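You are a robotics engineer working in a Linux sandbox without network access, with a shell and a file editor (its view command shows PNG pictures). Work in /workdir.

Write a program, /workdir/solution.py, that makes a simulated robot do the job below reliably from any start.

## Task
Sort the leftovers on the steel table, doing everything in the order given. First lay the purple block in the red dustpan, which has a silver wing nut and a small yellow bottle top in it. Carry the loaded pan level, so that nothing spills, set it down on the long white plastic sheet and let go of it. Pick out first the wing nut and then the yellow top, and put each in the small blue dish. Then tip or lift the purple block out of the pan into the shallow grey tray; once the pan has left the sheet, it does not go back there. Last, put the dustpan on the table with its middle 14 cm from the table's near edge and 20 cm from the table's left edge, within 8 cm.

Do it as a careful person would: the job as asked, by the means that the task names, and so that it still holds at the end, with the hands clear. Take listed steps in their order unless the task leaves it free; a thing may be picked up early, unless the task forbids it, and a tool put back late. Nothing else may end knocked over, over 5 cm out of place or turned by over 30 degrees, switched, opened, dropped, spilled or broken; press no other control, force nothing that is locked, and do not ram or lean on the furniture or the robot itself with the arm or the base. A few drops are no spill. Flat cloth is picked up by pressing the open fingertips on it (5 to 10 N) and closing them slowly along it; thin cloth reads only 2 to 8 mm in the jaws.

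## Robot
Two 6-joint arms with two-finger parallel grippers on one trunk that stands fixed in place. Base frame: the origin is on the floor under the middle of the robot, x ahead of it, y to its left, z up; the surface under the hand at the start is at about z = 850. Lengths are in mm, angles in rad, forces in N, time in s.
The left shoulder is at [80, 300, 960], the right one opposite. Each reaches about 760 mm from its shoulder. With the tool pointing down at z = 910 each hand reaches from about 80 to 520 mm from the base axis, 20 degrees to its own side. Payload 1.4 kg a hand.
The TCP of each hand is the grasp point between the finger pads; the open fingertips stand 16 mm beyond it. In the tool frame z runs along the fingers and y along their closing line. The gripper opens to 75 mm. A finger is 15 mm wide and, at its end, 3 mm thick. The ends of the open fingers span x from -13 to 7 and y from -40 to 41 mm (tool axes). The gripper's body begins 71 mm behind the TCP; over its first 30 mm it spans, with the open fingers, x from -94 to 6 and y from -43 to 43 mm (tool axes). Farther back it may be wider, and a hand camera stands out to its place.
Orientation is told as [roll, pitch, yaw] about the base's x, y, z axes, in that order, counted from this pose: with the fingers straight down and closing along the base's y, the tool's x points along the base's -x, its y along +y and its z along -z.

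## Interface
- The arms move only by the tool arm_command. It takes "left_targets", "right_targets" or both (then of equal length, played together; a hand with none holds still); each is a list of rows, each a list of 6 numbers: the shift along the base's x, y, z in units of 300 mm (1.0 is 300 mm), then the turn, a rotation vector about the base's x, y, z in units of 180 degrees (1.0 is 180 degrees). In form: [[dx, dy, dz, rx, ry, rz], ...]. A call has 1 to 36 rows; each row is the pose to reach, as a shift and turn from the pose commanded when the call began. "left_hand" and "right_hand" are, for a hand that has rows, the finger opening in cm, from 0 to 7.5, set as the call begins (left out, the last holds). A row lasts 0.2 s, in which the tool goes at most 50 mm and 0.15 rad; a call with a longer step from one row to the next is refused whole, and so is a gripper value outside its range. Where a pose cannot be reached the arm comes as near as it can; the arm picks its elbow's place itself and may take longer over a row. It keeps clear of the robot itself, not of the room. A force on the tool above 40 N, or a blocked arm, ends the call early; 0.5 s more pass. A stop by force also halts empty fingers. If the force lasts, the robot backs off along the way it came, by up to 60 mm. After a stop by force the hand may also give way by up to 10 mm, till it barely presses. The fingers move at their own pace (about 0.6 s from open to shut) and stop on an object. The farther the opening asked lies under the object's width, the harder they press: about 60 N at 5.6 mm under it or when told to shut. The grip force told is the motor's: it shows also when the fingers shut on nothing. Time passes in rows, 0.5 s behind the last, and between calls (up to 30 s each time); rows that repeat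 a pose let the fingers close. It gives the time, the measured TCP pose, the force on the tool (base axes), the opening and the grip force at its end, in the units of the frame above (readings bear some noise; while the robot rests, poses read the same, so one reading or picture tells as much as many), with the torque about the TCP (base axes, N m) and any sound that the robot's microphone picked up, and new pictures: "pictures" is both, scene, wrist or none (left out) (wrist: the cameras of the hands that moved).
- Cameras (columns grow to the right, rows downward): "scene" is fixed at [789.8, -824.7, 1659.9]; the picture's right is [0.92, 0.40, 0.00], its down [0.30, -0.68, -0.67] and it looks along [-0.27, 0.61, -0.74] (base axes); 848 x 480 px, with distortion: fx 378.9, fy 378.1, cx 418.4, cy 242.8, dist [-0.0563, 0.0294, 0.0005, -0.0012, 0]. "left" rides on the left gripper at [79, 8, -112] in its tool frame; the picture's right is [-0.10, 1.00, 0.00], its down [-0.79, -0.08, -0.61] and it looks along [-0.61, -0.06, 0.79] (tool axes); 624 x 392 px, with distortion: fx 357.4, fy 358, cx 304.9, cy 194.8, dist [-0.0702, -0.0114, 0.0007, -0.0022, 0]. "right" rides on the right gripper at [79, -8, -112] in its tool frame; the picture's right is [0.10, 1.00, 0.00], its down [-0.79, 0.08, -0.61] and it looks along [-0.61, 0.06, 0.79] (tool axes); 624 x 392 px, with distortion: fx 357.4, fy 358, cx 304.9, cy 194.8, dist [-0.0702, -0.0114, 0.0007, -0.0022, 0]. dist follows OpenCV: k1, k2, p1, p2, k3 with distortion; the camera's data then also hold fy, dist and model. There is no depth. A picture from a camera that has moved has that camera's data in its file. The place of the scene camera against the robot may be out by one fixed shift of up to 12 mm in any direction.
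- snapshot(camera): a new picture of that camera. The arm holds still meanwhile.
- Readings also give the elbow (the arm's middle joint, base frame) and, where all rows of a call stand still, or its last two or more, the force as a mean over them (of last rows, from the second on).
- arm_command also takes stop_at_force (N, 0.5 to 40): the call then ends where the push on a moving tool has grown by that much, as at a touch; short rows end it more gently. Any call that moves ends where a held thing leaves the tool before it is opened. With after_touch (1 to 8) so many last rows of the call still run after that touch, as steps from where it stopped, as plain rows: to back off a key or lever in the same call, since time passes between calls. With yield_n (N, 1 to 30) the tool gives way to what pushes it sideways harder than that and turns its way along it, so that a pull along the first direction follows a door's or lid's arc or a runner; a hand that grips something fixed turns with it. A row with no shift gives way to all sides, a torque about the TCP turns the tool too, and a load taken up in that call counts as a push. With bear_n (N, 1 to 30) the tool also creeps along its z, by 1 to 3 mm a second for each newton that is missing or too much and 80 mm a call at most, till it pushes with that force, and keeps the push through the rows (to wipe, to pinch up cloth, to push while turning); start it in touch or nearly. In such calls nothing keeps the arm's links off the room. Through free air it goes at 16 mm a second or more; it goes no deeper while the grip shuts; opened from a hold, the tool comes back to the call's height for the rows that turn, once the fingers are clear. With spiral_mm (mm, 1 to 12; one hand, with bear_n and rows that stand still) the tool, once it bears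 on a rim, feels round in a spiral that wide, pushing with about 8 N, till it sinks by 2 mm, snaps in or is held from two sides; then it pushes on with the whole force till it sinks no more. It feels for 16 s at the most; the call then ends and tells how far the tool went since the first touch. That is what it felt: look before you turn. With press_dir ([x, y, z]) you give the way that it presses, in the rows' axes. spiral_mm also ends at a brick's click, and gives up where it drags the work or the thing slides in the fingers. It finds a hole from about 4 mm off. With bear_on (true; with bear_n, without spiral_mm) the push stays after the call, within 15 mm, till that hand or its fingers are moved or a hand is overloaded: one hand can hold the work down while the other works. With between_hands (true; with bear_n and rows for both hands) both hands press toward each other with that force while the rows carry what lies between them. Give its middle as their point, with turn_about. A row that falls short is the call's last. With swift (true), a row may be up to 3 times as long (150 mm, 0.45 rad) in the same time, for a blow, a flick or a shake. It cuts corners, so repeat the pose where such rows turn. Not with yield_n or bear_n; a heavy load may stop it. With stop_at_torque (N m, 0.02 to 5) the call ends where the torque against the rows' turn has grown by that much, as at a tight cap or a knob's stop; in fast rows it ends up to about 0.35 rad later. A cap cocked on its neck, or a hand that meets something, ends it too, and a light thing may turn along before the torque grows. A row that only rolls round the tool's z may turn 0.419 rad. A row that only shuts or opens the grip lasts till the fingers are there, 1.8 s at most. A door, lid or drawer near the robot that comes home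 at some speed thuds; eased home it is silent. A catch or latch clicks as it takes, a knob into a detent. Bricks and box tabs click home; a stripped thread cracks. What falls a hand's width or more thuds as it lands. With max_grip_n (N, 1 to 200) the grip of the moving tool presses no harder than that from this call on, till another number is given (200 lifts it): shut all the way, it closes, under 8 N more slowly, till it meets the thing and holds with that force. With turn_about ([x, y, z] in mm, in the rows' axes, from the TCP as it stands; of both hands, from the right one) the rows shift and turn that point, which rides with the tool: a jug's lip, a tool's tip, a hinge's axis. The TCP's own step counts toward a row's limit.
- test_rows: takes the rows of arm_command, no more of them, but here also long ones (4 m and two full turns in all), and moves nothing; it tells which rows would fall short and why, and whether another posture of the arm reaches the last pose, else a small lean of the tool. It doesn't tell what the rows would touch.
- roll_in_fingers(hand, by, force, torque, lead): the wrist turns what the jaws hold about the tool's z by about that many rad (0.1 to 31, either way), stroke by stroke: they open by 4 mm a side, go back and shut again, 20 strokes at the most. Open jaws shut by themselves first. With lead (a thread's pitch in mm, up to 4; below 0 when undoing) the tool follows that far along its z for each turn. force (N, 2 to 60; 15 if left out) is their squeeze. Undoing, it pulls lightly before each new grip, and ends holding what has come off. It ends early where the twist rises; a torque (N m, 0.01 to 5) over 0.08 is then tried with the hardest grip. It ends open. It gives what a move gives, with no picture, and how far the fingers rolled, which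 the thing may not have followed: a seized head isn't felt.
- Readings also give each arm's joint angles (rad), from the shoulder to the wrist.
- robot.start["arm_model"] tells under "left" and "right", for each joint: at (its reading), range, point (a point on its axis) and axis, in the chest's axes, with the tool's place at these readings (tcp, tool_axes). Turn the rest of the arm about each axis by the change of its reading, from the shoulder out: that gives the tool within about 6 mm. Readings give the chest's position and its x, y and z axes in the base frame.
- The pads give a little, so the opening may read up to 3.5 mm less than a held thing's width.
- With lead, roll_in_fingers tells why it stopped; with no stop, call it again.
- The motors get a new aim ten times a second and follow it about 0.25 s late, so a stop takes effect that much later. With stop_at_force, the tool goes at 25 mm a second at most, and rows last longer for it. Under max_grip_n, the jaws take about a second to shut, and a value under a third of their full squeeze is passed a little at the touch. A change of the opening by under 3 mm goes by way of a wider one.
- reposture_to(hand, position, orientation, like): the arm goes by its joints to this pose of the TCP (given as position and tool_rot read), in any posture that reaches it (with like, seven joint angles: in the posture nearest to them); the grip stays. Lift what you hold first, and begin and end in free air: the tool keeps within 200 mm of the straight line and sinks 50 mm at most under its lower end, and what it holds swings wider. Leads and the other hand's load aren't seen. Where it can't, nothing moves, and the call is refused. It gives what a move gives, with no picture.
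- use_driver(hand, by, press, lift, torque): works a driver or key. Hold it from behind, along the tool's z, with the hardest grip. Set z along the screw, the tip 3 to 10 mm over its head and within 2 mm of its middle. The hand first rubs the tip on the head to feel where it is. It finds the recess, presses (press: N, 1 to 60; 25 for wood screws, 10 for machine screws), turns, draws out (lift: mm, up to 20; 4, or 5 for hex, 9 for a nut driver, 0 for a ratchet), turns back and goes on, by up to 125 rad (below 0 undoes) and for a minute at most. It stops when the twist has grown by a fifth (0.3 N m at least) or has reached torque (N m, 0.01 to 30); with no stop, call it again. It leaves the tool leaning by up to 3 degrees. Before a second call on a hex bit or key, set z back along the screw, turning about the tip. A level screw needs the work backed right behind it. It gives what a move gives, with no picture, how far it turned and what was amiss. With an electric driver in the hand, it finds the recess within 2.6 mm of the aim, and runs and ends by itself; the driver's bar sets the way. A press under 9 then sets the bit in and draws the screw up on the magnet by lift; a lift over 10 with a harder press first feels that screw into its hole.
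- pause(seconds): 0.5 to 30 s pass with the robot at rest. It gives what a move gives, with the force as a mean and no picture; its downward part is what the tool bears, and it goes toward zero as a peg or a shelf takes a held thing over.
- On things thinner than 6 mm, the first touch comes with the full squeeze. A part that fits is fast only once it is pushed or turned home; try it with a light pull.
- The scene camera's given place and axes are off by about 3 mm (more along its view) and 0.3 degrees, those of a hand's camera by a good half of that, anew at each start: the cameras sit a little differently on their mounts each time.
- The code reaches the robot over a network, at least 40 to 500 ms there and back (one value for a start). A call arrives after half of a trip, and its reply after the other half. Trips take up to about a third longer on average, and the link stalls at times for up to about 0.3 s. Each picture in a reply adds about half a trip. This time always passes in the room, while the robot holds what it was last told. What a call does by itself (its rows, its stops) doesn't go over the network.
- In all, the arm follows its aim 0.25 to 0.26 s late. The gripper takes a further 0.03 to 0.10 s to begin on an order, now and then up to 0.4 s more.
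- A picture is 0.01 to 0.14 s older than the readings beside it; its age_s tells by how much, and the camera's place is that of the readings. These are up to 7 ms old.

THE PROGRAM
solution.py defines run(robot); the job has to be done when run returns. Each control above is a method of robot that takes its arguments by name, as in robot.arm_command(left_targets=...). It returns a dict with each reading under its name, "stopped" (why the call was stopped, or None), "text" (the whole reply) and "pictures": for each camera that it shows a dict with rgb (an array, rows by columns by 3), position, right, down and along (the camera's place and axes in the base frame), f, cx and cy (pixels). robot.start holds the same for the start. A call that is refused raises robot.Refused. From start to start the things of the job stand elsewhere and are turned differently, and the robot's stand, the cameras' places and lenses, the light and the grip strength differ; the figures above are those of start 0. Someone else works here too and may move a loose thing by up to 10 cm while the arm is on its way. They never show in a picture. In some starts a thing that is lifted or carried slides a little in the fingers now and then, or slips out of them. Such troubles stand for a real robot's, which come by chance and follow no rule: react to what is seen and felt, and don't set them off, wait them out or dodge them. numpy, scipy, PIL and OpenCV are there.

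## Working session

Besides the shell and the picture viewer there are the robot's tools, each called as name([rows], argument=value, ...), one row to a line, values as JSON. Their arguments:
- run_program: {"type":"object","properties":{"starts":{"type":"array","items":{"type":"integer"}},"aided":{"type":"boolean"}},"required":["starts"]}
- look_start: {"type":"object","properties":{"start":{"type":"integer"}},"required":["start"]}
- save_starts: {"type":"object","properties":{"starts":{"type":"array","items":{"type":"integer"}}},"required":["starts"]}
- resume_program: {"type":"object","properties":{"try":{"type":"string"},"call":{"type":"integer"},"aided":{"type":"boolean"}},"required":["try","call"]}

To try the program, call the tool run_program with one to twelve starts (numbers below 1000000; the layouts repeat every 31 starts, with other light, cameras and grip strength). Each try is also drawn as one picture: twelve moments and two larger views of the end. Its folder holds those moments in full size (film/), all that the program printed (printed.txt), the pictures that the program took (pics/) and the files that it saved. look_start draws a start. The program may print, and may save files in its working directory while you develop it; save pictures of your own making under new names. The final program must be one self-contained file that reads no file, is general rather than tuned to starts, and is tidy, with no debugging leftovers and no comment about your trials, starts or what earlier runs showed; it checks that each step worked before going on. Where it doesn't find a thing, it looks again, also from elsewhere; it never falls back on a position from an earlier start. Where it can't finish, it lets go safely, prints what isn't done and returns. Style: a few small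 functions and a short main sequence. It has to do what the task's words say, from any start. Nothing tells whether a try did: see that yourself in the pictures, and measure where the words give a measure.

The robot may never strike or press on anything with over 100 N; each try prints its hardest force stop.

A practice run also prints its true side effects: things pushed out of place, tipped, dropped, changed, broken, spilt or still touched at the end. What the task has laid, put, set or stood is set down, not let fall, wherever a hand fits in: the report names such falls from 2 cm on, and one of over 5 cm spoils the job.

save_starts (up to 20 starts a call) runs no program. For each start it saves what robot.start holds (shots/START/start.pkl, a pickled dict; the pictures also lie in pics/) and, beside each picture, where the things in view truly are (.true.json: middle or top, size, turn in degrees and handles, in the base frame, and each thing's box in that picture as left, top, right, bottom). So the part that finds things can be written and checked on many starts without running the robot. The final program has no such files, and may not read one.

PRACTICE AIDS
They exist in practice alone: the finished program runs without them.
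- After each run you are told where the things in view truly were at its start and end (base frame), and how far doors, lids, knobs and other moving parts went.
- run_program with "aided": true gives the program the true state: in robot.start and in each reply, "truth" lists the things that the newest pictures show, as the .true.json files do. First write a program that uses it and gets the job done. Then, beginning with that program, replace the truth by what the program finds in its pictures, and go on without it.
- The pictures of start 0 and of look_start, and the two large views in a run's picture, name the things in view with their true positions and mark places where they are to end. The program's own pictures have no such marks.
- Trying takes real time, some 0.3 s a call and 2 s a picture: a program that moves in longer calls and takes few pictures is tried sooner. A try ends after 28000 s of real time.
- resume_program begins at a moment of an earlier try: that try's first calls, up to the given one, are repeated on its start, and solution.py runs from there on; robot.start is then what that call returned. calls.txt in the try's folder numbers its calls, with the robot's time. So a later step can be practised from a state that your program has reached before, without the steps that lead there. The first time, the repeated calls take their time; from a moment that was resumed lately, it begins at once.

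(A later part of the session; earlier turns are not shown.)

```bash
cd /workdir && cat part3_job.py
```

```text
# ---------------------------------------------------------------- finding things

class Unfinished(Exception):
    """The job cannot go on, for the reason given."""


class Cell:
    """The robot at its table, and the latest known pose of each thing."""

    def __init__(self, robot):
        self.robot = robot
        self.left, self.right = self.arms = Arm(robot, "left"), Arm(robot, "right")
        self.scene_shift = np.zeros(3)
        self.places, self.last_view = {}, None

    def view(self, arm=None):
        """A new picture from a hand's camera, or without a hand from the scene camera."""
        camera = arm.side if arm else "scene"
        picture = self.robot.snapshot(camera=camera)["pictures"][camera]
        if arm:
            view = View(picture, arm.pose @ inv(arm.read_pose), (20, 20, 4, 1, 1, 10), arm.pose)
            view.hide(arm.hulls()[:3], 9)
        else:
            view = View(picture, frame(self.scene_shift), (20, 20, 0, 0, 0, 10), frame())
            view.hide(self.left.hulls() + self.right.hulls(), 2)
        self.last_view = view
        return view

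    def views(self, arm):
        """Pictures from more and more places, beginning where this hand is."""
        yield self.view(arm)
        yield self.view()
        for x, y in ((0, 0), (0, -130), (0, 130), (150, -130), (150, 130)):
            for other in self.arms:
                if not other.holding:
                    other.travel(shifted(other.lookout, x, y, -x / 3))
                    yield self.view(other)
            yield self.view()

    def sight(self, view, thing):
        """Notes a thing's pose if this picture shows it."""
        expected = self.places.get(thing)
        area = WORK_AREA if expected is None else expected[:2, 3] + [[-130], [130]]
        pose = detect(view, thing, area, expected)
        if pose is not None:
            self.places[thing] = level(pose)
        return pose is not None

    def locate(self, arm, *things):
        """Finds things anew; tells whether the hand saw them all without moving."""
        for count, view in enumerate(self.views(arm)):
            things = [thing for thing in things if not self.sight(view, thing)]
            if not things:
                return count == 0
        raise Unfinished(f"the {things[0].name} can't be found")

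    def look_round(self, arm, thing):
        """Finds a thing anew, and with it the loose things near it that the same picture shows."""
        seen = self.locate(arm, thing)
        for other in (BLOCK, NUT, TOP):
            if other not in (thing, arm.holding) and distance(self.places[other], arm.pose) < 130:
                self.sight(self.last_view, other)
        return seen

    def calibrate(self, arm, pan):
        """Measures how a hand is turned against its readings, by the level pan's known heading."""
        arm.overlook(pan)
        view = self.view(arm)
        view.play = (30, 30, 5, 4, 4, 10)
        seen = detect(view, PAN, pan[:2, 3] + [[-130], [130]], pan)
        if seen is not None and np.trace((pan @ inv(seen))[:3, :3]) > 1 + 2 * np.cos(0.2):
            arm.error[:3, :3] = (inv(arm.read_pose) @ pan @ inv(seen) @ arm.read_pose)[:3, :3]

    def obstacles(self, *spared):
        """Points along the upper edges of the known things."""
        return np.vstack([apply(pose, along(PAN_WALLS if thing is PAN else ring(thing.face), 5)[0])
                          for thing, pose in self.places.items()
                          if thing not in (SHEET, CORNER, *spared)])

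    def lies_in(self, thing, container):
        x, y, _ = apply(inv(self.places[container]), self.places[thing][:3, 3])
        return cv2.pointPolygonTest(np.float32(container.face[:, :2]), (x, y), True) > 5


# ---------------------------------------------------------------- planning

FINGER_SIDES = ConvexHull(FINGER).equations
PINCH = np.array([2, 0, -8])                           # where the fingertips hold a low thing
PAN_GRIP = np.array([-27, 121, 9])                     # on the left wall, abreast of the weight
CARRY_HEIGHT, PAN_HEIGHT = 40, 22


def clearance(hand, gap, obstacles):
    """How far the fingers and the hand's camera keep from some points."""
    points = apply(inv(hand), obstacles)
    camera = np.linalg.norm(points - CAMERA, axis=1).min() - 42
    points[:, 1] = np.abs(points[:, 1]) - gap / 2
    return min(camera, (points @ FINGER_SIDES[:, :3].T + FINGER_SIDES[:, 3]).max(axis=1).min())


def cheapest(arm, options, gap, obstacles, name):
    """Of (cost, hand pose) pairs, the reachable pose that is best once crowding is counted."""
    best, least = None, np.inf
    for cost, hand in sorted(options, key=lambda option: option[0]):
        if cost < least and arm.reaches(hand):
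            cost += max(0, 4 - clearance(hand, gap, obstacles)) / 2
            cost += sum(not arm.reaches(shifted(hand, z=z)) for z in (15, 30, 45))
            if cost < least:
                best, least = hand, cost
    if best is None:
        raise Unfinished(f"the {name} is out of the {arm.side} arm's reach")
    return best


def pinching(point, yaw, lean, roll):
    """The hand's pose with its fingertips on a point."""
    hand = frame(point, (yaw + 180) % 360 - 180, lean, roll) @ frame(-PINCH)
    return at_height(hand, point[2] - TABLE_Z)


def plan_grasp(cell, arm, thing):
    place = cell.places[thing]
    points = {PAN: [PAN_GRIP], BLOCK: [(x, 0, 0) for x in (0, -12, 12, -24, 24)]}.get(thing, [(0, 0, 0)])
    skews = {PAN: [0], BLOCK: range(-12, 13, 6), NUT: range(-40, 41, 10), TOP: range(0, 180, 10)}[thing]
    leans = range(30 if thing is PAN else 10, 46, 5)
    rolls = [0] if thing is PAN else (0, -7, 7)
    heading, present = angles(place)[0], angles(arm.pose)[0]
    options = []
    for point, flip, skew, lean, roll in product(points, (0, 180), skews, leans, rolls):
        yaw = (heading + flip + skew + 180) % 360 - 180
        cost = (abs(lean - 20) / 15 + abs(roll) / 4 + abs(yaw) / 200 + abs(yaw - present) / 100
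                + abs(point[0]) / 15 + abs(skew) / {BLOCK: 5, NUT: 30}.get(thing, np.inf))
        options.append((cost, pinching(apply(place, point), yaw, lean, roll)))
    return cheapest(arm, options, thing.opening, cell.obstacles(thing), thing.name)


def plan_release(cell, arm, thing, container, held):
    """The hand's pose that lays the held thing on a free spot in a container."""
    spots = {PAN: product((-30, -40, 0, 20), (4, *range(-80, 81, 20))),
             DISH: product((-12, 12), [0]),
             TRAY: product((0, -20, -40, 20, 40), (0, -30, -60, 30, 60))}[container]
    spots = np.array(list(spots))
    height = FLOOR + 9 * (container is DISH)           # the dish has small parts in it
    obstacles = cell.obstacles(thing)
    others, rim = cKDTree(obstacles[:, :2]), along(ring(thing.face), 10)[0]
    options = []
    for spot, turn in product(spots, range(0, 360, 15)):
        goal = cell.places[container] @ frame((*spot, height), turn)
        room = others.query(apply(goal, rim)[:, :2])[0].min()
        cost = np.linalg.norm(spot - spots[0]) / 40 + abs(angles(goal @ inv(held))[0]) / 90
        cost += abs(angles(goal @ inv(arm.pose @ held))[0]) / 120
        options.append((cost + max(0, 22 - room) / 4, goal @ inv(held)))
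    return cheapest(arm, options, arm.gap + 10, obstacles, container.name)


def route(pan, start, goal):
    """Hand poses that carry a thing low, crossing the pan's walls where they are lowest."""
    ends = apply(inv(pan), [start[:3, 3], goal[:3, 3]])[:, 1]
    way = np.sign(ends[1] - ends[0])
    poses = [start]
    for wall in (-122 * way, 122 * way):
        if min(ends) < wall < max(ends):
            for pose, y in ((start, wall - 68 * way), (goal, wall + 68 * way)):
                poses.append(frame(apply(pan, (-80, y, 0)), *angles(pose)))
    return [at_height(pose, CARRY_HEIGHT) for pose in (*poses, goal)]


def spot_on_sheet(cell):
    """The pan's pose near the sheet's middle, clear of other things and in the right arm's reach."""
    others = cKDTree(cell.obstacles(PAN, BLOCK, NUT, TOP)[:, :2])
    foot = along(ring(PAN_FOOT), 5)[0]

    def cost(pose):
        room = others.query(apply(pose, foot)[:, :2])[0].min()
        stretch = np.linalg.norm((pose[:3, 3] - SHOULDERS["right"])[:2]) - 540
        return distance(pose, cell.places[SHEET]) + 4 * max(0, 25 - room) + 1.5 * max(0, stretch)

    middle = frame(cell.places[SHEET][:3, 3] + (0, 0, SHEET_TOP[0, 2]))
    return min((shifted(middle, x, y) for x, y in product(range(-40, 11, 5), range(-30, 41, 5))), key=cost)


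# ---------------------------------------------------------------- handling

def hover_over(cell, arm, thing, plan):
    """Goes above a planned pose, until what the hand sees from there leaves the plan as it is."""
    target = plan()
    for _ in range(4):
        arm.travel(at_height(target, HOVER))
        seen = cell.look_round(arm, thing)
        previous, target = target, plan()
        if seen and distance(previous, target) < 15:
            break
    return target


def straddle(cell, arm, thing):
    """Sets the open fingers round a thing; tells whether it is then seen between them."""
    grasp = hover_over(cell, arm, thing, lambda: plan_grasp(cell, arm, thing))
    if distance(arm.pose, grasp) > 15:
        arm.travel(at_height(grasp, HOVER))
    for _ in range(3):
        aimed_at = cell.places[thing]
        arm.settle(shifted(grasp, z=35 if thing is PAN else 22))
        if thing is PAN:
            arm.move(grasp, speed=10)
        else:
            arm.touch_down(grasp)
            cell.places[thing] = shifted(aimed_at, z=(arm.pose - grasp)[2, 3])
            cell.sight(cell.last_view, thing)          # once more, at the height that was felt
        cell.sight(cell.view(arm), thing)
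        grasp = shifted(grasp, *(cell.places[thing] - aimed_at)[:3, 3])
        ahead, aside, _ = np.abs(apply(inv(level(arm.pose)), grasp[:3, 3]))
        if ahead < {BLOCK: 15, PAN: 7}.get(thing, 3) and aside < 6:
            return True
        if max(ahead, aside) > 15:
            break
        arm.move(shifted(arm.pose, z=20))
    return False


def pick(cell, arm, thing):
    """Grips a thing where it lies; returns its pose in the hand, or None."""
    arm.rise()
    arm.grip(thing.opening)
    if not straddle(cell, arm, thing):
        return None
    arm.grip(0, thing.squeeze)
    if not thing.widths[0] < arm.gap < thing.widths[1]:
        arm.grip(thing.opening)
        return None
    arm.holding = thing
    upright = level(arm.pose)
    x, _, z = apply(inv(upright), cell.places[thing][:3, 3])
    return inv(arm.pose) @ upright @ frame((x, -PAN_GRIP[1] * (thing is PAN), z))


def still_held(cell, arm, held):
    """Tells whether the thing is still in the fingers, and else notes where it fell."""
    thing = arm.holding
    pose = level(arm.pose @ held)
    cell.places[thing] = shifted(pose, z=TABLE_Z + 3 - pose[2, 3])
    if arm.gap < thing.widths[0]:
        arm.holding = None
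    return arm.holding is not None


def release(arm):
    """Opens the fingers a little and draws them straight up."""
    arm.grip(arm.gap + (20 if arm.holding is PAN else 10))
    arm.holding = None
    arm.rise()


def deliver(cell, arm, held, container):
    """Carries the held thing to a container and lowers it in, unless it slips on the way."""
    thing = arm.holding
    goal = plan_release(cell, arm, thing, container, held)
    for _ in range(3):
        for pose in route(cell.places[PAN], arm.pose, goal):
            arm.move(pose, speed=25)
            if not still_held(cell, arm, held):
                return
        cell.look_round(arm, container)
        previous, goal = goal, plan_release(cell, arm, thing, container, held)
        if distance(previous, goal) < 15:
            break
    if container is DISH:
        arm.settle(at_height(goal, 27), tolerance=2)
        arm.move(goal, speed=8)
    else:
        arm.settle(at_height(goal, 30), tolerance=6)
        arm.touch_down(goal)
    still_held(cell, arm, held)


def transfer(cell, arm, thing, container):
    """Puts a thing into a container, and begins again until it is seen to lie there."""
    for _ in range(6):
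        held = pick(cell, arm, thing)
        if held is not None:
            deliver(cell, arm, held, container)
            release(arm)
            cell.locate(arm, container)
            if not cell.sight(cell.last_view, thing) and not (thing is NUT and cell.lies_in(NUT, DISH)):
                cell.locate(arm, thing)
            if cell.lies_in(thing, container):
                return
    raise Unfinished(f"the {thing.name} did not get into the {container.name}")


def carry_level(cell, arm, held, goal):
    """Carries the pan low in short steps, levelling it by sight after each, and lowers it."""
    here = level(arm.pose @ held)
    for _ in range(12):
        arm.settle(shifted(here, z=TABLE_Z + PAN_HEIGHT - here[2, 3]) @ inv(held), 15, tolerance=6)
        if not still_held(cell, arm, held):
            return
        view = cell.view(arm)
        view.play = (8, 3, 8, 3, 6, 2)
        pose, share = fit_edges(view, PAN, arm.pose @ held)
        if share > 0.5:
            held = inv(arm.pose) @ pose
        gap = distance(here, goal)
        if gap < 1:
            break
        if apply(arm.pose @ held, PAN_FOOT)[:, 2].min() > TABLE_Z + 10:
            share = 1 / np.ceil(gap / 100)
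            here = frame((here + share * (goal - here))[:3, 3], (1 - share) * angles(here)[0])
    down = shifted(here, z=goal[2, 3] - here[2, 3]) @ inv(held)
    arm.move(down, speed=8)
    arm.sag = np.zeros(6)
    arm.move(shifted(down, z=-2), speed=8)
    still_held(cell, arm, held)


def move_pan(cell, find_goal):
    """Stands the pan at its goal, and begins again until it is seen to be there."""
    arm = cell.left
    for _ in range(5):
        held = pick(cell, arm, PAN)
        if held is not None:
            goal = find_goal()
            carry_level(cell, arm, held, goal)
            release(arm)
            arm.overlook(cell.places[PAN])
            cell.locate(arm, PAN)
            if distance(cell.places[PAN], goal) < 30:
                return
    raise Unfinished("the dustpan did not get to its place")


# ---------------------------------------------------------------- the job

def survey(cell):
    for arm in cell.arms:
        arm.travel(arm.lookout)
        arm.grip(2)
    cell.locate(None, PAN)
    pan = cell.places[PAN]
    cell.calibrate(cell.right, pan)
    cell.right.travel(cell.right.lookout)
    cell.calibrate(cell.left, pan)
    cell.places[NUT] = cell.places[TOP] = shifted(pan, z=FLOOR)
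    cell.locate(cell.left, PAN, NUT, TOP)
    cell.scene_shift[:2] = np.clip((cell.places[PAN] - pan)[:2, 3], -20, 20)
    cell.left.travel(cell.left.lookout)
    cell.locate(cell.left, CORNER, BLOCK)
    cell.locate(cell.right, SHEET, TRAY, DISH)


def pan_to_sheet(cell):
    def find_goal():
        cell.locate(cell.right, SHEET, TRAY, DISH)
        return spot_on_sheet(cell)

    load = {thing: inv(cell.places[PAN]) @ cell.places[thing] for thing in (BLOCK, NUT, TOP)}
    move_pan(cell, find_goal)
    cell.left.travel(cell.left.lookout)
    cell.places.update({thing: cell.places[PAN] @ pose for thing, pose in load.items()})
    cell.right.overlook(cell.places[PAN])
    cell.locate(cell.right, PAN, *load)


def pan_to_corner(cell):
    cell.right.travel(cell.right.lookout)
    move_pan(cell, lambda: frame(apply(cell.places[CORNER], (145, -200, 0))))
    cell.left.travel(cell.left.lookout)


def run(robot):
    cell = Cell(robot)
    steps = [("find the things", lambda: survey(cell)),
             ("lay the block in the pan", lambda: transfer(cell, cell.left, BLOCK, PAN)),
             ("set the pan on the sheet", lambda: pan_to_sheet(cell)),
             ("put the wing nut in the dish", lambda: transfer(cell, cell.right, NUT, DISH)),
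             ("put the yellow top in the dish", lambda: transfer(cell, cell.right, TOP, DISH)),
             ("lift the block into the tray", lambda: transfer(cell, cell.right, BLOCK, TRAY)),
             ("put the pan in its place", lambda: pan_to_corner(cell))]
    try:
        while steps:
            steps[0][1]()
            steps.pop(0)
    except (Unfinished, robot.Refused) as reason:
        print(f"Stopped: {reason}. Not done: {'; '.join(name for name, _ in steps)}.")
```

```bash
cd /workdir && cat debug.py show.sh build.sh dv.py
```

```text
# ======== development only
import pickle as _pk, traceback as _tb, time as _time
np.set_printoptions(precision=1, suppress=True, linewidth=200)
_NAMES = {PAN:('dustpan',180,(-38,0,-32)),SHEET:('white acrylic offcut',90,(0,-15,-1)),DISH:('dish for end caps',0,(0,0,-4)),TRAY:('tray for cut strokes',0,(0,0,-3)),BLOCK:('purple acrylic block',0,(0,0,-6)),NUT:('wing nut',0,(0,0,-9)),TOP:('yellow bottle top',0,(0,0,-5)),CORNER:('bare back strip of the steel table',90,(-145,970,0))}
_D = dict(truth={}, views=[], out=None, n=0, last={})
def _say(*a): print(*a, file=_D['out'], flush=True)
def _true(th, T=None):
    n, dy, off = _NAMES[th]; t = (_D['truth'] if T is None else T).get(n)
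    return None if t is None else frame(t.get('centre', t.get('top')), t.get('yaw', 0) - dy) @ frame(off)
def _fmt(p): return 'None' if p is None else f"{p[:3,3].round().astype(int)}{angles(p).round().astype(int)}"
def _err(th, p, T=None):
    T = _true(th, T)
    if p is None or T is None: return None
    per = 180 if th.turns[1] == 90 else 360
    return np.r_[(p - T)[:3, 3], (angles(p)[0] - angles(T)[0] + per / 2) % per - per / 2]
class _Robot:
    def __init__(s, r): s.r = r; s.start = r.start; s.Refused = r.Refused; s.note(r.start)
    def note(s, r):
        for t in r.get('truth') or []:
            _D['truth'][t['name']] = t
            if t['name'] == 'silicone end cap' and t.get('tilt', 0) > 20 and not _D.get('cap'): _D['cap'] = 1; _say('        CAP TILTED', t)
            if t['name'] in [v[0] for v in _NAMES.values()]:
                now = np.r_[t.get('centre', t.get('top')), t.get('yaw', 0) % 360, t.get('tilt', 0)]; old = _D['last'].setdefault(t['name'], now)
                if np.abs(now - old).max() > 1.5 and not (_D.get('pan') and t['name'] != 'dustpan'): _say('        TRUE', t['name'][:9], now.astype(int), t.get('foot_top_z', [0])[0]); _D['last'][t['name']] = now
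        return r
    def snapshot(s, **k): _D['n'] += 1; return s.note(s.r.snapshot(**k))
    def arm_command(s, **k):
        _D['n'] += 1; r = s.note(s.r.arm_command(**k))
        if r['stopped']: _say('    STOPPED', r['stopped'])
        return r
def _wrap(owner, name, before=None, after=None):
    f = owner[name] if isinstance(owner, dict) else getattr(owner, name)
    def g(*a, **k):
        if before: before(*a, **k)
        r = f(*a, **k)
        if after: after(r, *a, **k)
        return r
    owner.__setitem__(name, g) if isinstance(owner, dict) else setattr(owner, name, g)
def _view(v, cell, arm=None):
    v.i = len(_D['views']); v.cam = arm.side if arm else 'scene'
    lens = dict(v.lens); lens['rgb'] = cv2.imencode('.png', np.asarray(lens['rgb']))[1]
    _D['views'].append(dict(cam=v.cam, lens=lens, pose=v.pose, play=v.play, free=np.packbits(v.free > 0, axis=1), truth=dict(_D['truth']), det=[], call=_D['n'], places={t.name: p for t, p in cell.places.items()}, hand=arm and arm.pose))
def _det(p, view, thing, *a):
    _D['views'][view.i]['det'].append((thing.name, a, p))
    _say(f'    see v{view.i} {view.cam[0]} {thing.name[-7:]}', _fmt(p), 'err', _err(thing, p), *_D.pop('q', []))
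_run = run
def run(robot):
    _D['out'] = open('dev.txt', 'w'); G = globals(); t0 = _time.time()
    _wrap(Cell, 'view', after=_view); _wrap(G, 'detect', after=_det)
    _wrap(G, 'match_outline', after=lambda r, *a: _D.setdefault('q', []).append(f'm{r[1]:.2f}'))
    _wrap(G, 'fit_edges', after=lambda r, v, th, p: _D.setdefault('q', []).append(f'f{r[1]:.2f}') if v.play[0] > 10 else _say(f'    held v{v.i}', _fmt(p), '->', _fmt(r[0]), round(r[1], 2)))
    _wrap(Arm, 'move', after=lambda r, s, T, *a, **k: _say(f"  #{_D['n']} {s.side[0]} move", _fmt(T), 'err', (s.pose - T)[:3, 3], (angles(s.pose) - angles(T)).round().astype(int), 'gap', s.gap))
    _wrap(Arm, 'grip', after=lambda r, s, g, *a: _say(f"  #{_D['n']} {s.side[0]} grip", round(g), '->', s.gap, s.read('grasp_force')))
    _wrap(Cell, 'calibrate', after=lambda r, c, arm, *a: _say('CALIB', arm.side, angles(arm.error), c.scene_shift))
    for n in ('survey', 'transfer', 'move_pan', 'pick', 'deliver', 'carry_level', 'release'):
        _wrap(G, n, before=lambda *a, n=n: _say(n.upper(), *[x.name for x in a if isinstance(x, Thing)]))
    _wrap(G, 'carry_level', before=lambda *a: _D.update(pan=1), after=lambda *a: _D.update(pan=0))
    try: _run(_Robot(robot))
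    except Exception: _say(_tb.format_exc()); print(_tb.format_exc()[-600:])
    _say('END real', round(_time.time() - t0), 'cpu', round(_time.process_time())); _pk.dump(_D['views'], open('views.pkl', 'wb'))
#!/bin/bash
# show.sh RUN [from] [to] : compact dev log
sed -E 's/\[ +/[/g; s/ +\]/]/g; s/\. / /g; s/\.\]/]/g; s/ +/ /g; s/^ //' /workdir/runs/$1*/dev.txt | sed -n "${2:-1},${3:-\$}p"
#!/bin/bash
# build.sh dev|final
cd /workdir; cat part1_see.py part2_arm.py part3_job.py > solution.py
[ "$1" = dev ] && cat debug.py >> solution.py
python3 -c "exec(open('solution.py').read())" && wc -l solution.py
"""offline access to logged views"""
import glob,pickle,sys
exec(''.join(open('/workdir/'+f).read() for f in('part1_see.py','part2_arm.py','part3_job.py','debug.py')))
from lib import save,tile
THINGS={t.name:t for t in _NAMES}
def views(run): return pickle.load(open(glob.glob(f'/workdir/runs/{run}/views.pkl')[0],'rb'))
def mk(d):
    lens=dict(d['lens']); lens['rgb']=cv2.imdecode(lens['rgb'],1)
    v=View(lens,np.eye(4),d['play'],d['hand'] if d['hand'] is not None else np.eye(4)); v.pose=d['pose']; v.free=np.float32(np.unpackbits(d['free'],axis=1)); return v
def overlay(v,dets):
    im=v.lens['rgb'].copy(); im[cv2.morphologyEx(v.free,cv2.MORPH_GRADIENT,np.ones((2,2)))>0]=(255,128,0)
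    for th,p in dets:
        if p is None: continue
        E=th.edges if th.edges is not None else th.outline if th.outline is not None else ring(th.face*(1,1,.5))
        for u in v.project(apply(p,along(E,3)[0])):
            if abs(u).max()<2000: cv2.circle(im,tuple(np.round(u).astype(int)),0,(0,255,0),-1)
    return im
if __name__=='__main__':
    ims=[]
    for a in sys.argv[1:]:
        if not a.isdigit(): V=views(a); continue
        d=V[int(a)]; im=overlay(mk(d),[(THINGS[n],p) for n,_,p in d['det']]); im=im[:392,:624] if d['cam']!='scene' else im[44:436,112:736].copy()
        cv2.putText(im,a,(5,20),0,.7,(255,255,0),2); ims.append(im)
    save('/tmp/a.png',tile(ims,2 if len(ims)>1 else 1))
```

```bash
cd /workdir && ./show.sh 014_start8 | cut -c1-130 | grep -n "" | sed -n '/MOVE_PAN/,$p' | tail -n 95
```

```text
148:see v25 r ue dish [401 -421 852][-5 1 -2] err [-1.1 -13.7 2.4 2.2] f1.00
149:see v25 r ing nut [395 -411 853][36 0 0] err [1.5 -10 -2 -1]
150:TRANSFER yellow top blue dish
151:PICK yellow top
152:#88 r grip 36 -> 35.6 0.1
153:#89 r move [554 -39 932][73 35 0] err [-0 -1.2 2.6] [0 0 -1] gap 35.6
154:see v26 r low top [557 -26 861][75 0 0] err [4.4 16.1 4.5 -13]
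155:see v26 r e block [527 -79 857][1 0 0] err [7.8 19 -0.2 3] f1.00
156:#91 r move [555 -31 901][65 30 0] err [1.4 -0.1 5] [0 1 -1] gap 35.6
157:#92 r move [555 -31 901][65 30 0] err [0 -0.2 -0.5] [0 0 0] gap 35.6
158:TRUE purple ac [523 -95 863 358 0] 857.0
159:TRUE dustpan [594 -101 885 178 0] 853.0
160:TRUE yellow bo [558 -39 862 88 0] 857.0
161:#93 r move [555 -31 873][65 30 0] err [3.4 2.2 11.4] [0 1 -1] gap 35.4
162:see v26 r low top [556 -33 867][73 0 0] err [-2.3 6.4 9.8 -15.2]
163:see v27 r low top [558 -27 867][68 0 0] err [-0.3 12.5 9.8 -20.5]
164:#95 r move [558 -29 904][65 31 -1] err [-1.1 -2.1 -8.9] [0 -1 1] gap 35.6
165:#96 r move [555 -32 906][65 30 0] err [-2.4 0.1 -5.2] [0 0 1] gap 35.6
166:#97 r move [555 -32 906][65 30 0] err [2.2 -1.1 6.9] [0 0 0] gap 35.6
167:#98 r move [555 -32 906][65 30 0] err [-1.1 -0.2 -7] [0 -1 0] gap 35.6
168:#99 r move [555 -32 906][65 30 0] err [-0.4 -0.8 -3.5] [0 0 0] gap 35.6
169:#100 r move [555 -32 878][65 30 0] err [2.3 1.9 7.7] [0 0 0] gap 35.5
170:see v27 r low top [557 -30 869][68 0 0] err [-1.5 9.5 11.5 -20.4]
171:see v28 r low top [558 -26 869][67 0 0] err [-0.3 13 11.5 -21.1]
172:#102 r grip 0 -> 18.1 16.2
173:DELIVER blue dish
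174:TRUE yellow bo [558 -38 884 88 0] 878.0
175:#103 r move [558 -29 907][65 31 -1] err [0.6 -0.1 -0] [0 0 0] gap 18.1
176:TRUE yellow bo [468 -150 885 88 2] 879.0
177:#104 r move [470 -147 907][65 31 -1] err [-0.1 -0.5 -1.6] [0 0 0] gap 18.1
178:TRUE yellow bo [467 -285 887 349 4] 881.0
179:#105 r move [466 -283 907][-35 31 -1] err [-0 0.5 -0.1] [0 0 0] gap 18.0
180:TRUE yellow bo [413 -415 884 349 3] 878.0
181:#106 r move [411 -420 907][-35 31 -1] err [-0.6 0.8 -1.5] [0 0 0] gap 18.0
182:see v29 r ue dish [403 -409 859][-7 -1 1] err [0.8 -2.2 8.7 0.4] f0.89 m0.51 f0.89 f0.67
183:see v29 r ing nut [403 -410 853][90 0 0] err [10 -9 -2 53]
184:#108 r move [410 -419 907][-35 30 -1] err [-0.4 -0.1 -0.6] [0 0 0] gap 18.0
185:TRUE yellow bo [390 -400 883 17 1] 878.0
186:#109 r move [388 -407 907][-7 31 -1] err [-1.2 0.6 -2] [0 -1 0] gap 18.0
187:see v30 r ue dish [399 -413 857][-7 1 0] err [-2.7 -5.7 7.2 0.2] f0.72 m0.54 f0.72 f0.28
188:see v30 r ing nut [406 -407 853][87 0 0] err [12.5 -6 -2 50]
189:TRUE wing nut [392 -403 865 36 12] 851.0
190:TRUE yellow bo [389 -403 874 17 0] 869.0
191:#111 r move [385 -411 894][-7 31 -1] err [0.3 0.4 0.5] [0 1 0] gap 18.0
192:TRUE wing nut [393 -403 864 34 10] 852.0
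193:TRUE dish for [403 -408 854 173 0] 0
194:TRUE yellow bo [391 -403 874 17 1] 868.0
195:#112 r move [385 -411 887][-7 31 -1] err [2.6 0.3 7] [0 1 0] gap 18.0
196:RELEASE
197:TRUE wing nut [394 -402 864 34 0] 854.0
198:TRUE yellow bo [393 -401 873 17 7] 866.0
199:#113 r grip 28 -> 28.1 0.0
200:#114 r move [385 -411 932][-7 31 -1] err [-0.6 -0.6 -1.8] [0 0 0] gap 28.1
201:see v31 r ue dish [402 -415 857][-7 0 -1] err [-0.8 -6.7 7.1 0.2] f1.00
202:see v31 r low top [423 -408 853][174 0 0] err [29.7 -7.2 -15 -22.9]
203:TRANSFER purple block grey tray
204:PICK purple block
205:#116 r grip 68 -> 68.0 0.1
206:#117 r move [522 -79 932][1 20 0] err [-0 -1 1.8] [0 0 0] gap 68.0
207:see v32 r e block [522 -81 865][-3 0 -1] err [-1.4 14.4 7.9 -0.7] f1.00
208:#119 r move [517 -80 904][-3 20 0] err [-0.4 -1.3 -4.1] [0 0 0] gap 68.0
209:#120 r move [517 -80 904][-3 20 0] err [-0.3 -0.5 0.4] [0 0 0] gap 68.0
210:#121 r move [517 -80 876][-3 20 0] err [1.1 0 6.5] [0 0 0] gap 67.9
211:see v32 r e block [521 -81 865][-3 0 -1] err [-2 14.4 8.4 -0.8] f1.00
212:see v33 r e block [525 -80 863][-2 -1 1] err [2.5 14.6 6.1 -0.4] f1.00
213:TRUE purple ac [524 -89 863 358 0] 857.0
214:#123 r grip 0 -> 49.1 56.3
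215:DELIVER grey tray
216:TRUE purple ac [523 -90 882 358 1] 875.0
217:#124 r move [520 -78 907][-3 21 1] err [-1.1 -1.3 -4.6] [0 0 -1] gap 49.1
218:TRUE purple ac [471 -153 883 358 1] 876.0
219:#125 r move [470 -147 907][-3 21 1] err [-1.9 -0.3 -4.1] [0 -1 0] gap 49.1
220:TRUE purple ac [466 -273 885 4 4] 877.0
221:TRUE dustpan [585 -167 885 186 0] 852.0
222:TRUE tray for [575 -422 853 186 0] 0
223:#126 r move [466 -283 907][2 21 1] err [-1.7 7.5 -3] [1 -1 1] gap 49.1
224:TRUE purple ac [560 -376 887 3 4] 879.0
225:#127 r move [559 -382 907][2 21 1] err [-1.5 1.2 -1.8] [0 0 0] gap 49.1
226:see v34 r ey tray None err None m0.12
227:see v35 s ey tray None err None m0.59
228:see v36 l ey tray None err None m0.12
229:see v37 s ey tray None err None m0.59
230:#132 l move [300 170 1050][0 10 0] err [0.1 0.9 -1.1] [0 0 0] gap 22.7
231:see v38 l ey tray None err None m0.14
232:see v39 s ey tray None err None m0.59
233:#135 l move [300 430 1050][0 10 0] err [-0.9 -0.3 -1.7] [0 0 0] gap 22.7
234:see v40 l ey tray None err None m0.08
235:see v41 s ey tray None err None m0.59
236:#138 l move [450 170 1000][0 10 0] err [-0.6 0.9 0.1] [0 0 0] gap 22.7
237:see v42 l ey tray None err None m0.15
238:see v43 s ey tray None err None m0.59
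239:#141 l move [450 430 1000][0 10 0] err [0.2 -2 -0.6] [0 0 0] gap 22.7
240:see v44 l ey tray None err None m0.00
241:see v45 s ey tray None err None m0.59
242:END real 663 cpu 21
```

```bash
cd /workdir && ./show.sh 014_start8 1 147 | cut -c1-120 | grep -v "TRUE \(purple\|yellow\)" | grep -v " l move" ; ls runs/014_start8 runs/014_start8/film
```

```text
SURVEY
#3 l grip 2 -> 2.5 0.0
#4 r move [400 -300 931][1 1 0] err [-0.6 0.8 -2.3] [0 0 0] gap 75.0
#5 r move [300 -300 1050][0 10 0] err [-0.3 0.4 -0.4] [0 0 0] gap 75.0
#6 r grip 2 -> 1.3 0.1
see v0 s dustpan [556 157 850][0 0 0] err [-3.8 6.5 0 0.3] m1.12 f0.90 f0.32
#8 r move [399 11 1030][43 33 0] err [0.1 -1.1 -1.2] [0 0 0] gap 1.3
see v1 r dustpan [564 177 879][1 3 3] err [4.1 27.4 29.3 1.4] f0.96
CALIB right [-1 -4.7 -0.8] [0 0 0]
#10 r move [300 -300 1050][0 10 0] err [0.4 1.2 -0.5] [0 0 0] gap 1.3
see v2 l dustpan [569 149 859][1 1 0] err [9.4 -1.5 8.7 0.9] f0.99
CALIB left [-0.4 -1.3 -0.4] [0 0 0]
see v3 l dustpan [565 147 854][0 0 0] err [4.9 -2.6 4.2 0.2] f0.99
see v3 l ing nut [570 84 854][87 0 0] err [10.2 -6.5 0 -3]
see v3 l low top [571 206 854][168 0 0] err [10.8 -3.9 0 78.1]
see v4 l corner [353 471 850][1 0 0] err [3 1 0 0.7] m0.96
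see v4 l e block None err None m0.35
see v5 s e block [555 349 850][25 0 0] err [4.9 0.7 0 0.3] m0.90 f0.94 f0.40
see v6 r e sheet [545 -105 850][0 0 0] err [-5 -5 0 -0.1] m0.65
see v6 r ey tray None err None m0.44
see v6 r ue dish [398 -406 855][-6 0 0] err [-3 0.1 4.5 1] m0.91 f0.93 f0.49
see v7 s ey tray [578 -390 850][0 0 0] err [8 -10 0 0.1] m0.84
TRANSFER purple block dustpan
PICK purple block
#19 l grip 68 -> 68.2 0.1
see v8 l e block [554 352 851][25 0 0] err [4.4 3.5 1.1 0.2] f1.00
see v8 l e block [554 351 851][25 0 0] err [4.2 3.4 1.3 0.2] f1.00
see v9 l e block [553 351 851][25 1 0] err [3.3 3.2 1.1 0.1] f1.00
#25 l grip 0 -> 49.1 55.6
DELIVER dustpan
see v10 l dustpan [562 145 854][0 0 0] err [2 -5.3 3.6 0.4] f0.94
see v10 l ing nut [566 83 854][87 0 0] err [6.2 -7 0 -3]
see v10 l low top None err None
RELEASE
#33 l grip 59 -> 59.1 0.1
see v11 l dustpan [562 145 854][0 0 0] err [2.3 -5.3 3.8 0.4] f0.95
see v11 l e block [530 148 857][0 0 0] err [3.2 -4.9 2.6 -0.2] f1.00
MOVE_PAN
PICK dustpan
#36 l grip 36 -> 36.1 0.0
see v12 l dustpan [564 151 855][1 0 0] err [4.3 0.7 5 0.5] f0.98
see v12 l e block [533 143 858][0 0 0] err [5.7 -10.1 3.6 0.2] f0.67 m0.93 f0.67 f0.38
see v12 l low top [571 208 854][159 0 0] err [11.2 -2.4 0 69]
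see v13 l dustpan [563 150 855][0 0 0] err [2.7 -0.2 4.6 0.4] f0.97
#42 l grip 0 -> 2.8 55.8
see v14 r e sheet [550 -103 850][0 0 0] err [0 -3 0 -0.1] m0.64
see v14 r ey tray [565 -382 850][2 0 0] err [-5 -2 0 2.2] m0.43
see v14 r ue dish [397 -405 855][-6 0 1] err [-3.8 0.6 5.5 0.9] f0.89 m0.90 f0.89 f0.44
CARRY_LEVEL
TRUE dustpan [594 151 884 180 2] 846.0
TRUE dustpan [592 153 886 180 3] 845.0
TRUE dustpan [594 153 890 180 2] 852.0
held v15 [558 152 867][1 -1 1] -> [559 152 866][1 -1 2] 0.84
TRUE dustpan [590 74 892 179 2] 854.0
held v16 [554 71 869][0 -1 2] -> [552 71 870][0 -1 1] 0.82
TRUE dustpan [587 -9 890 179 3] 853.0
TRUE dustpan [591 -13 892 179 1] 856.0
held v17 [554 -18 871][0 0 0] -> [555 -17 871][1 0 1] 0.88
TRUE dustpan [586 -96 890 179 1] 856.0
held v18 [548 -103 870][0 0 0] -> [547 -103 871][0 -1 0] 0.87
TRUE dustpan [589 -103 887 178 2] 850.0
RELEASE
TRUE dustpan [589 -103 885 178 0] 853.0
TRUE wing nut [551 -163 866 88 0] 857.0
#57 l grip 23 -> 22.7 0.1
see v19 l dustpan [552 -112 861][-2 0 -1] err [1.5 -10.6 8.3 0.1] f0.98
#62 r move [384 -176 1030][21 30 0] err [-0.4 -0.2 -1.5] [0 0 0] gap 1.3
see v20 r dustpan [551 -95 860][-2 -1 -1] err [0.4 6.7 6.8 0.3] f0.99
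see v20 r e block [529 -84 855][-3 1 -2] err [10.5 13.6 -1.6 -0.9] f0.74 m1.04 f0.99 f0.36
see v20 r ing nut [555 -155 861][90 0 0] err [3.9 8.5 4.5 2]
see v20 r low top [556 -33 861][-147 0 0] err [3.3 8.6 4.5 -55.4]
TRANSFER wing nut blue dish
PICK wing nut
#64 r grip 36 -> 36.3 0.0
#65 r move [553 -159 932][70 20 0] err [-1.5 0.2 -3.5] [0 0 0] gap 36.3
see v21 r ing nut [559 -158 861][90 0 0] err [8.4 5.5 4.5 2]
see v21 r e block [527 -79 857][1 1 0] err [8.3 19.2 -0.2 2.8] f0.69 m0.72 f0.69 f0.00
see v21 r low top None err None
#67 r move [558 -162 901][70 25 0] err [-1.9 1.1 -4.9] [0 -1 1] gap 36.3
#68 r move [558 -162 901][70 25 0] err [1.8 -0 2.8] [1 0 -1] gap 36.3
#69 r move [558 -162 901][70 25 0] err [1.6 1.4 4.1] [0 0 -1] gap 36.3
#70 r move [558 -162 901][70 25 0] err [-2.4 -2.8 -5.7] [0 0 1] gap 36.3
#71 r move [558 -162 873][70 25 0] err [0.5 0.6 7.9] [0 0 0] gap 36.2
see v21 r ing nut [559 -159 863][90 0 0] err [7.9 4 6.4 2]
see v22 r ing nut [550 -160 863][90 0 0] err [-0.6 3.5 6.4 2]
#73 r move [558 -162 901][70 25 0] err [0.9 0.2 4.6] [0 0 0] gap 36.3
#74 r move [549 -164 903][70 25 0] err [1.2 -0.8 0] [0 0 0] gap 36.3
#75 r move [549 -164 875][70 25 0] err [1.8 1 6] [0 0 0] gap 36.2
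see v22 r ing nut [550 -160 863][90 0 0] err [-0.6 3.5 6.4 2]
see v23 r ing nut [550 -159 863][90 0 0] err [-1.1 4.5 6.4 2]
TRUE wing nut [552 -160 867 68 4] 857.0
#77 r grip 0 -> 11.6 33.2
DELIVER blue dish
TRUE wing nut [550 -161 891 69 4] 881.0
#78 r move [551 -164 907][71 25 -1] err [-1.1 0.1 -1.6] [0 0 0] gap 11.6
TRUE wing nut [470 -146 890 69 4] 880.0
#79 r move [470 -147 907][71 25 -1] err [-1.3 -1.2 -3.1] [0 0 0] gap 11.6
TRUE wing nut [469 -275 891 38 4] 880.0
#80 r move [466 -283 907][39 25 -1] err [-1.8 0.1 -1.9] [0 0 0] gap 11.6
TRUE wing nut [389 -392 894 37 4] 884.0
#81 r move [382 -407 907][39 25 -1] err [-0.6 0.2 -1.7] [0 0 0] gap 11.6
see v24 r ue dish [400 -415 853][-6 2 -2] err [-1 -9.3 2.7 1.3] f0.98
TRUE wing nut [392 -401 882 37 4] 872.0
#83 r move [385 -417 894][39 25 -1] err [-0.5 0.9 -1.1] [0 0 0] gap 11.6
TRUE wing nut [393 -402 870 38 4] 860.0
#84 r move [385 -417 883][39 25 -1] err [-0.6 0.2 -1.1] [0 0 0] gap 11.6
RELEASE
TRUE wing nut [393 -401 864 37 0] 854.0
#85 r grip 22 -> 21.6 0.0
#86 r move [384 -416 932][39 25 -1] err [-1.4 -0.1 -1.6] [0 0 0] gap 21.6
runs/014_start8:
calls.txt
dev.txt
film
film.png
pics
printed.txt
solution.py
views.pkl

runs/014_start8/film:
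00_0s.png
01_13s.png
02_39s.png
03_58s.png
04_84s.png
05_102s.png
06_129s.png
07_155s.png
08_192s.png
09_226s.png
10_236s.png
11_246s.png
```

```bash
cd /workdir && python3 dv.py 014_start8 29 30 31 33 34 35
```

```text
(no output)
```

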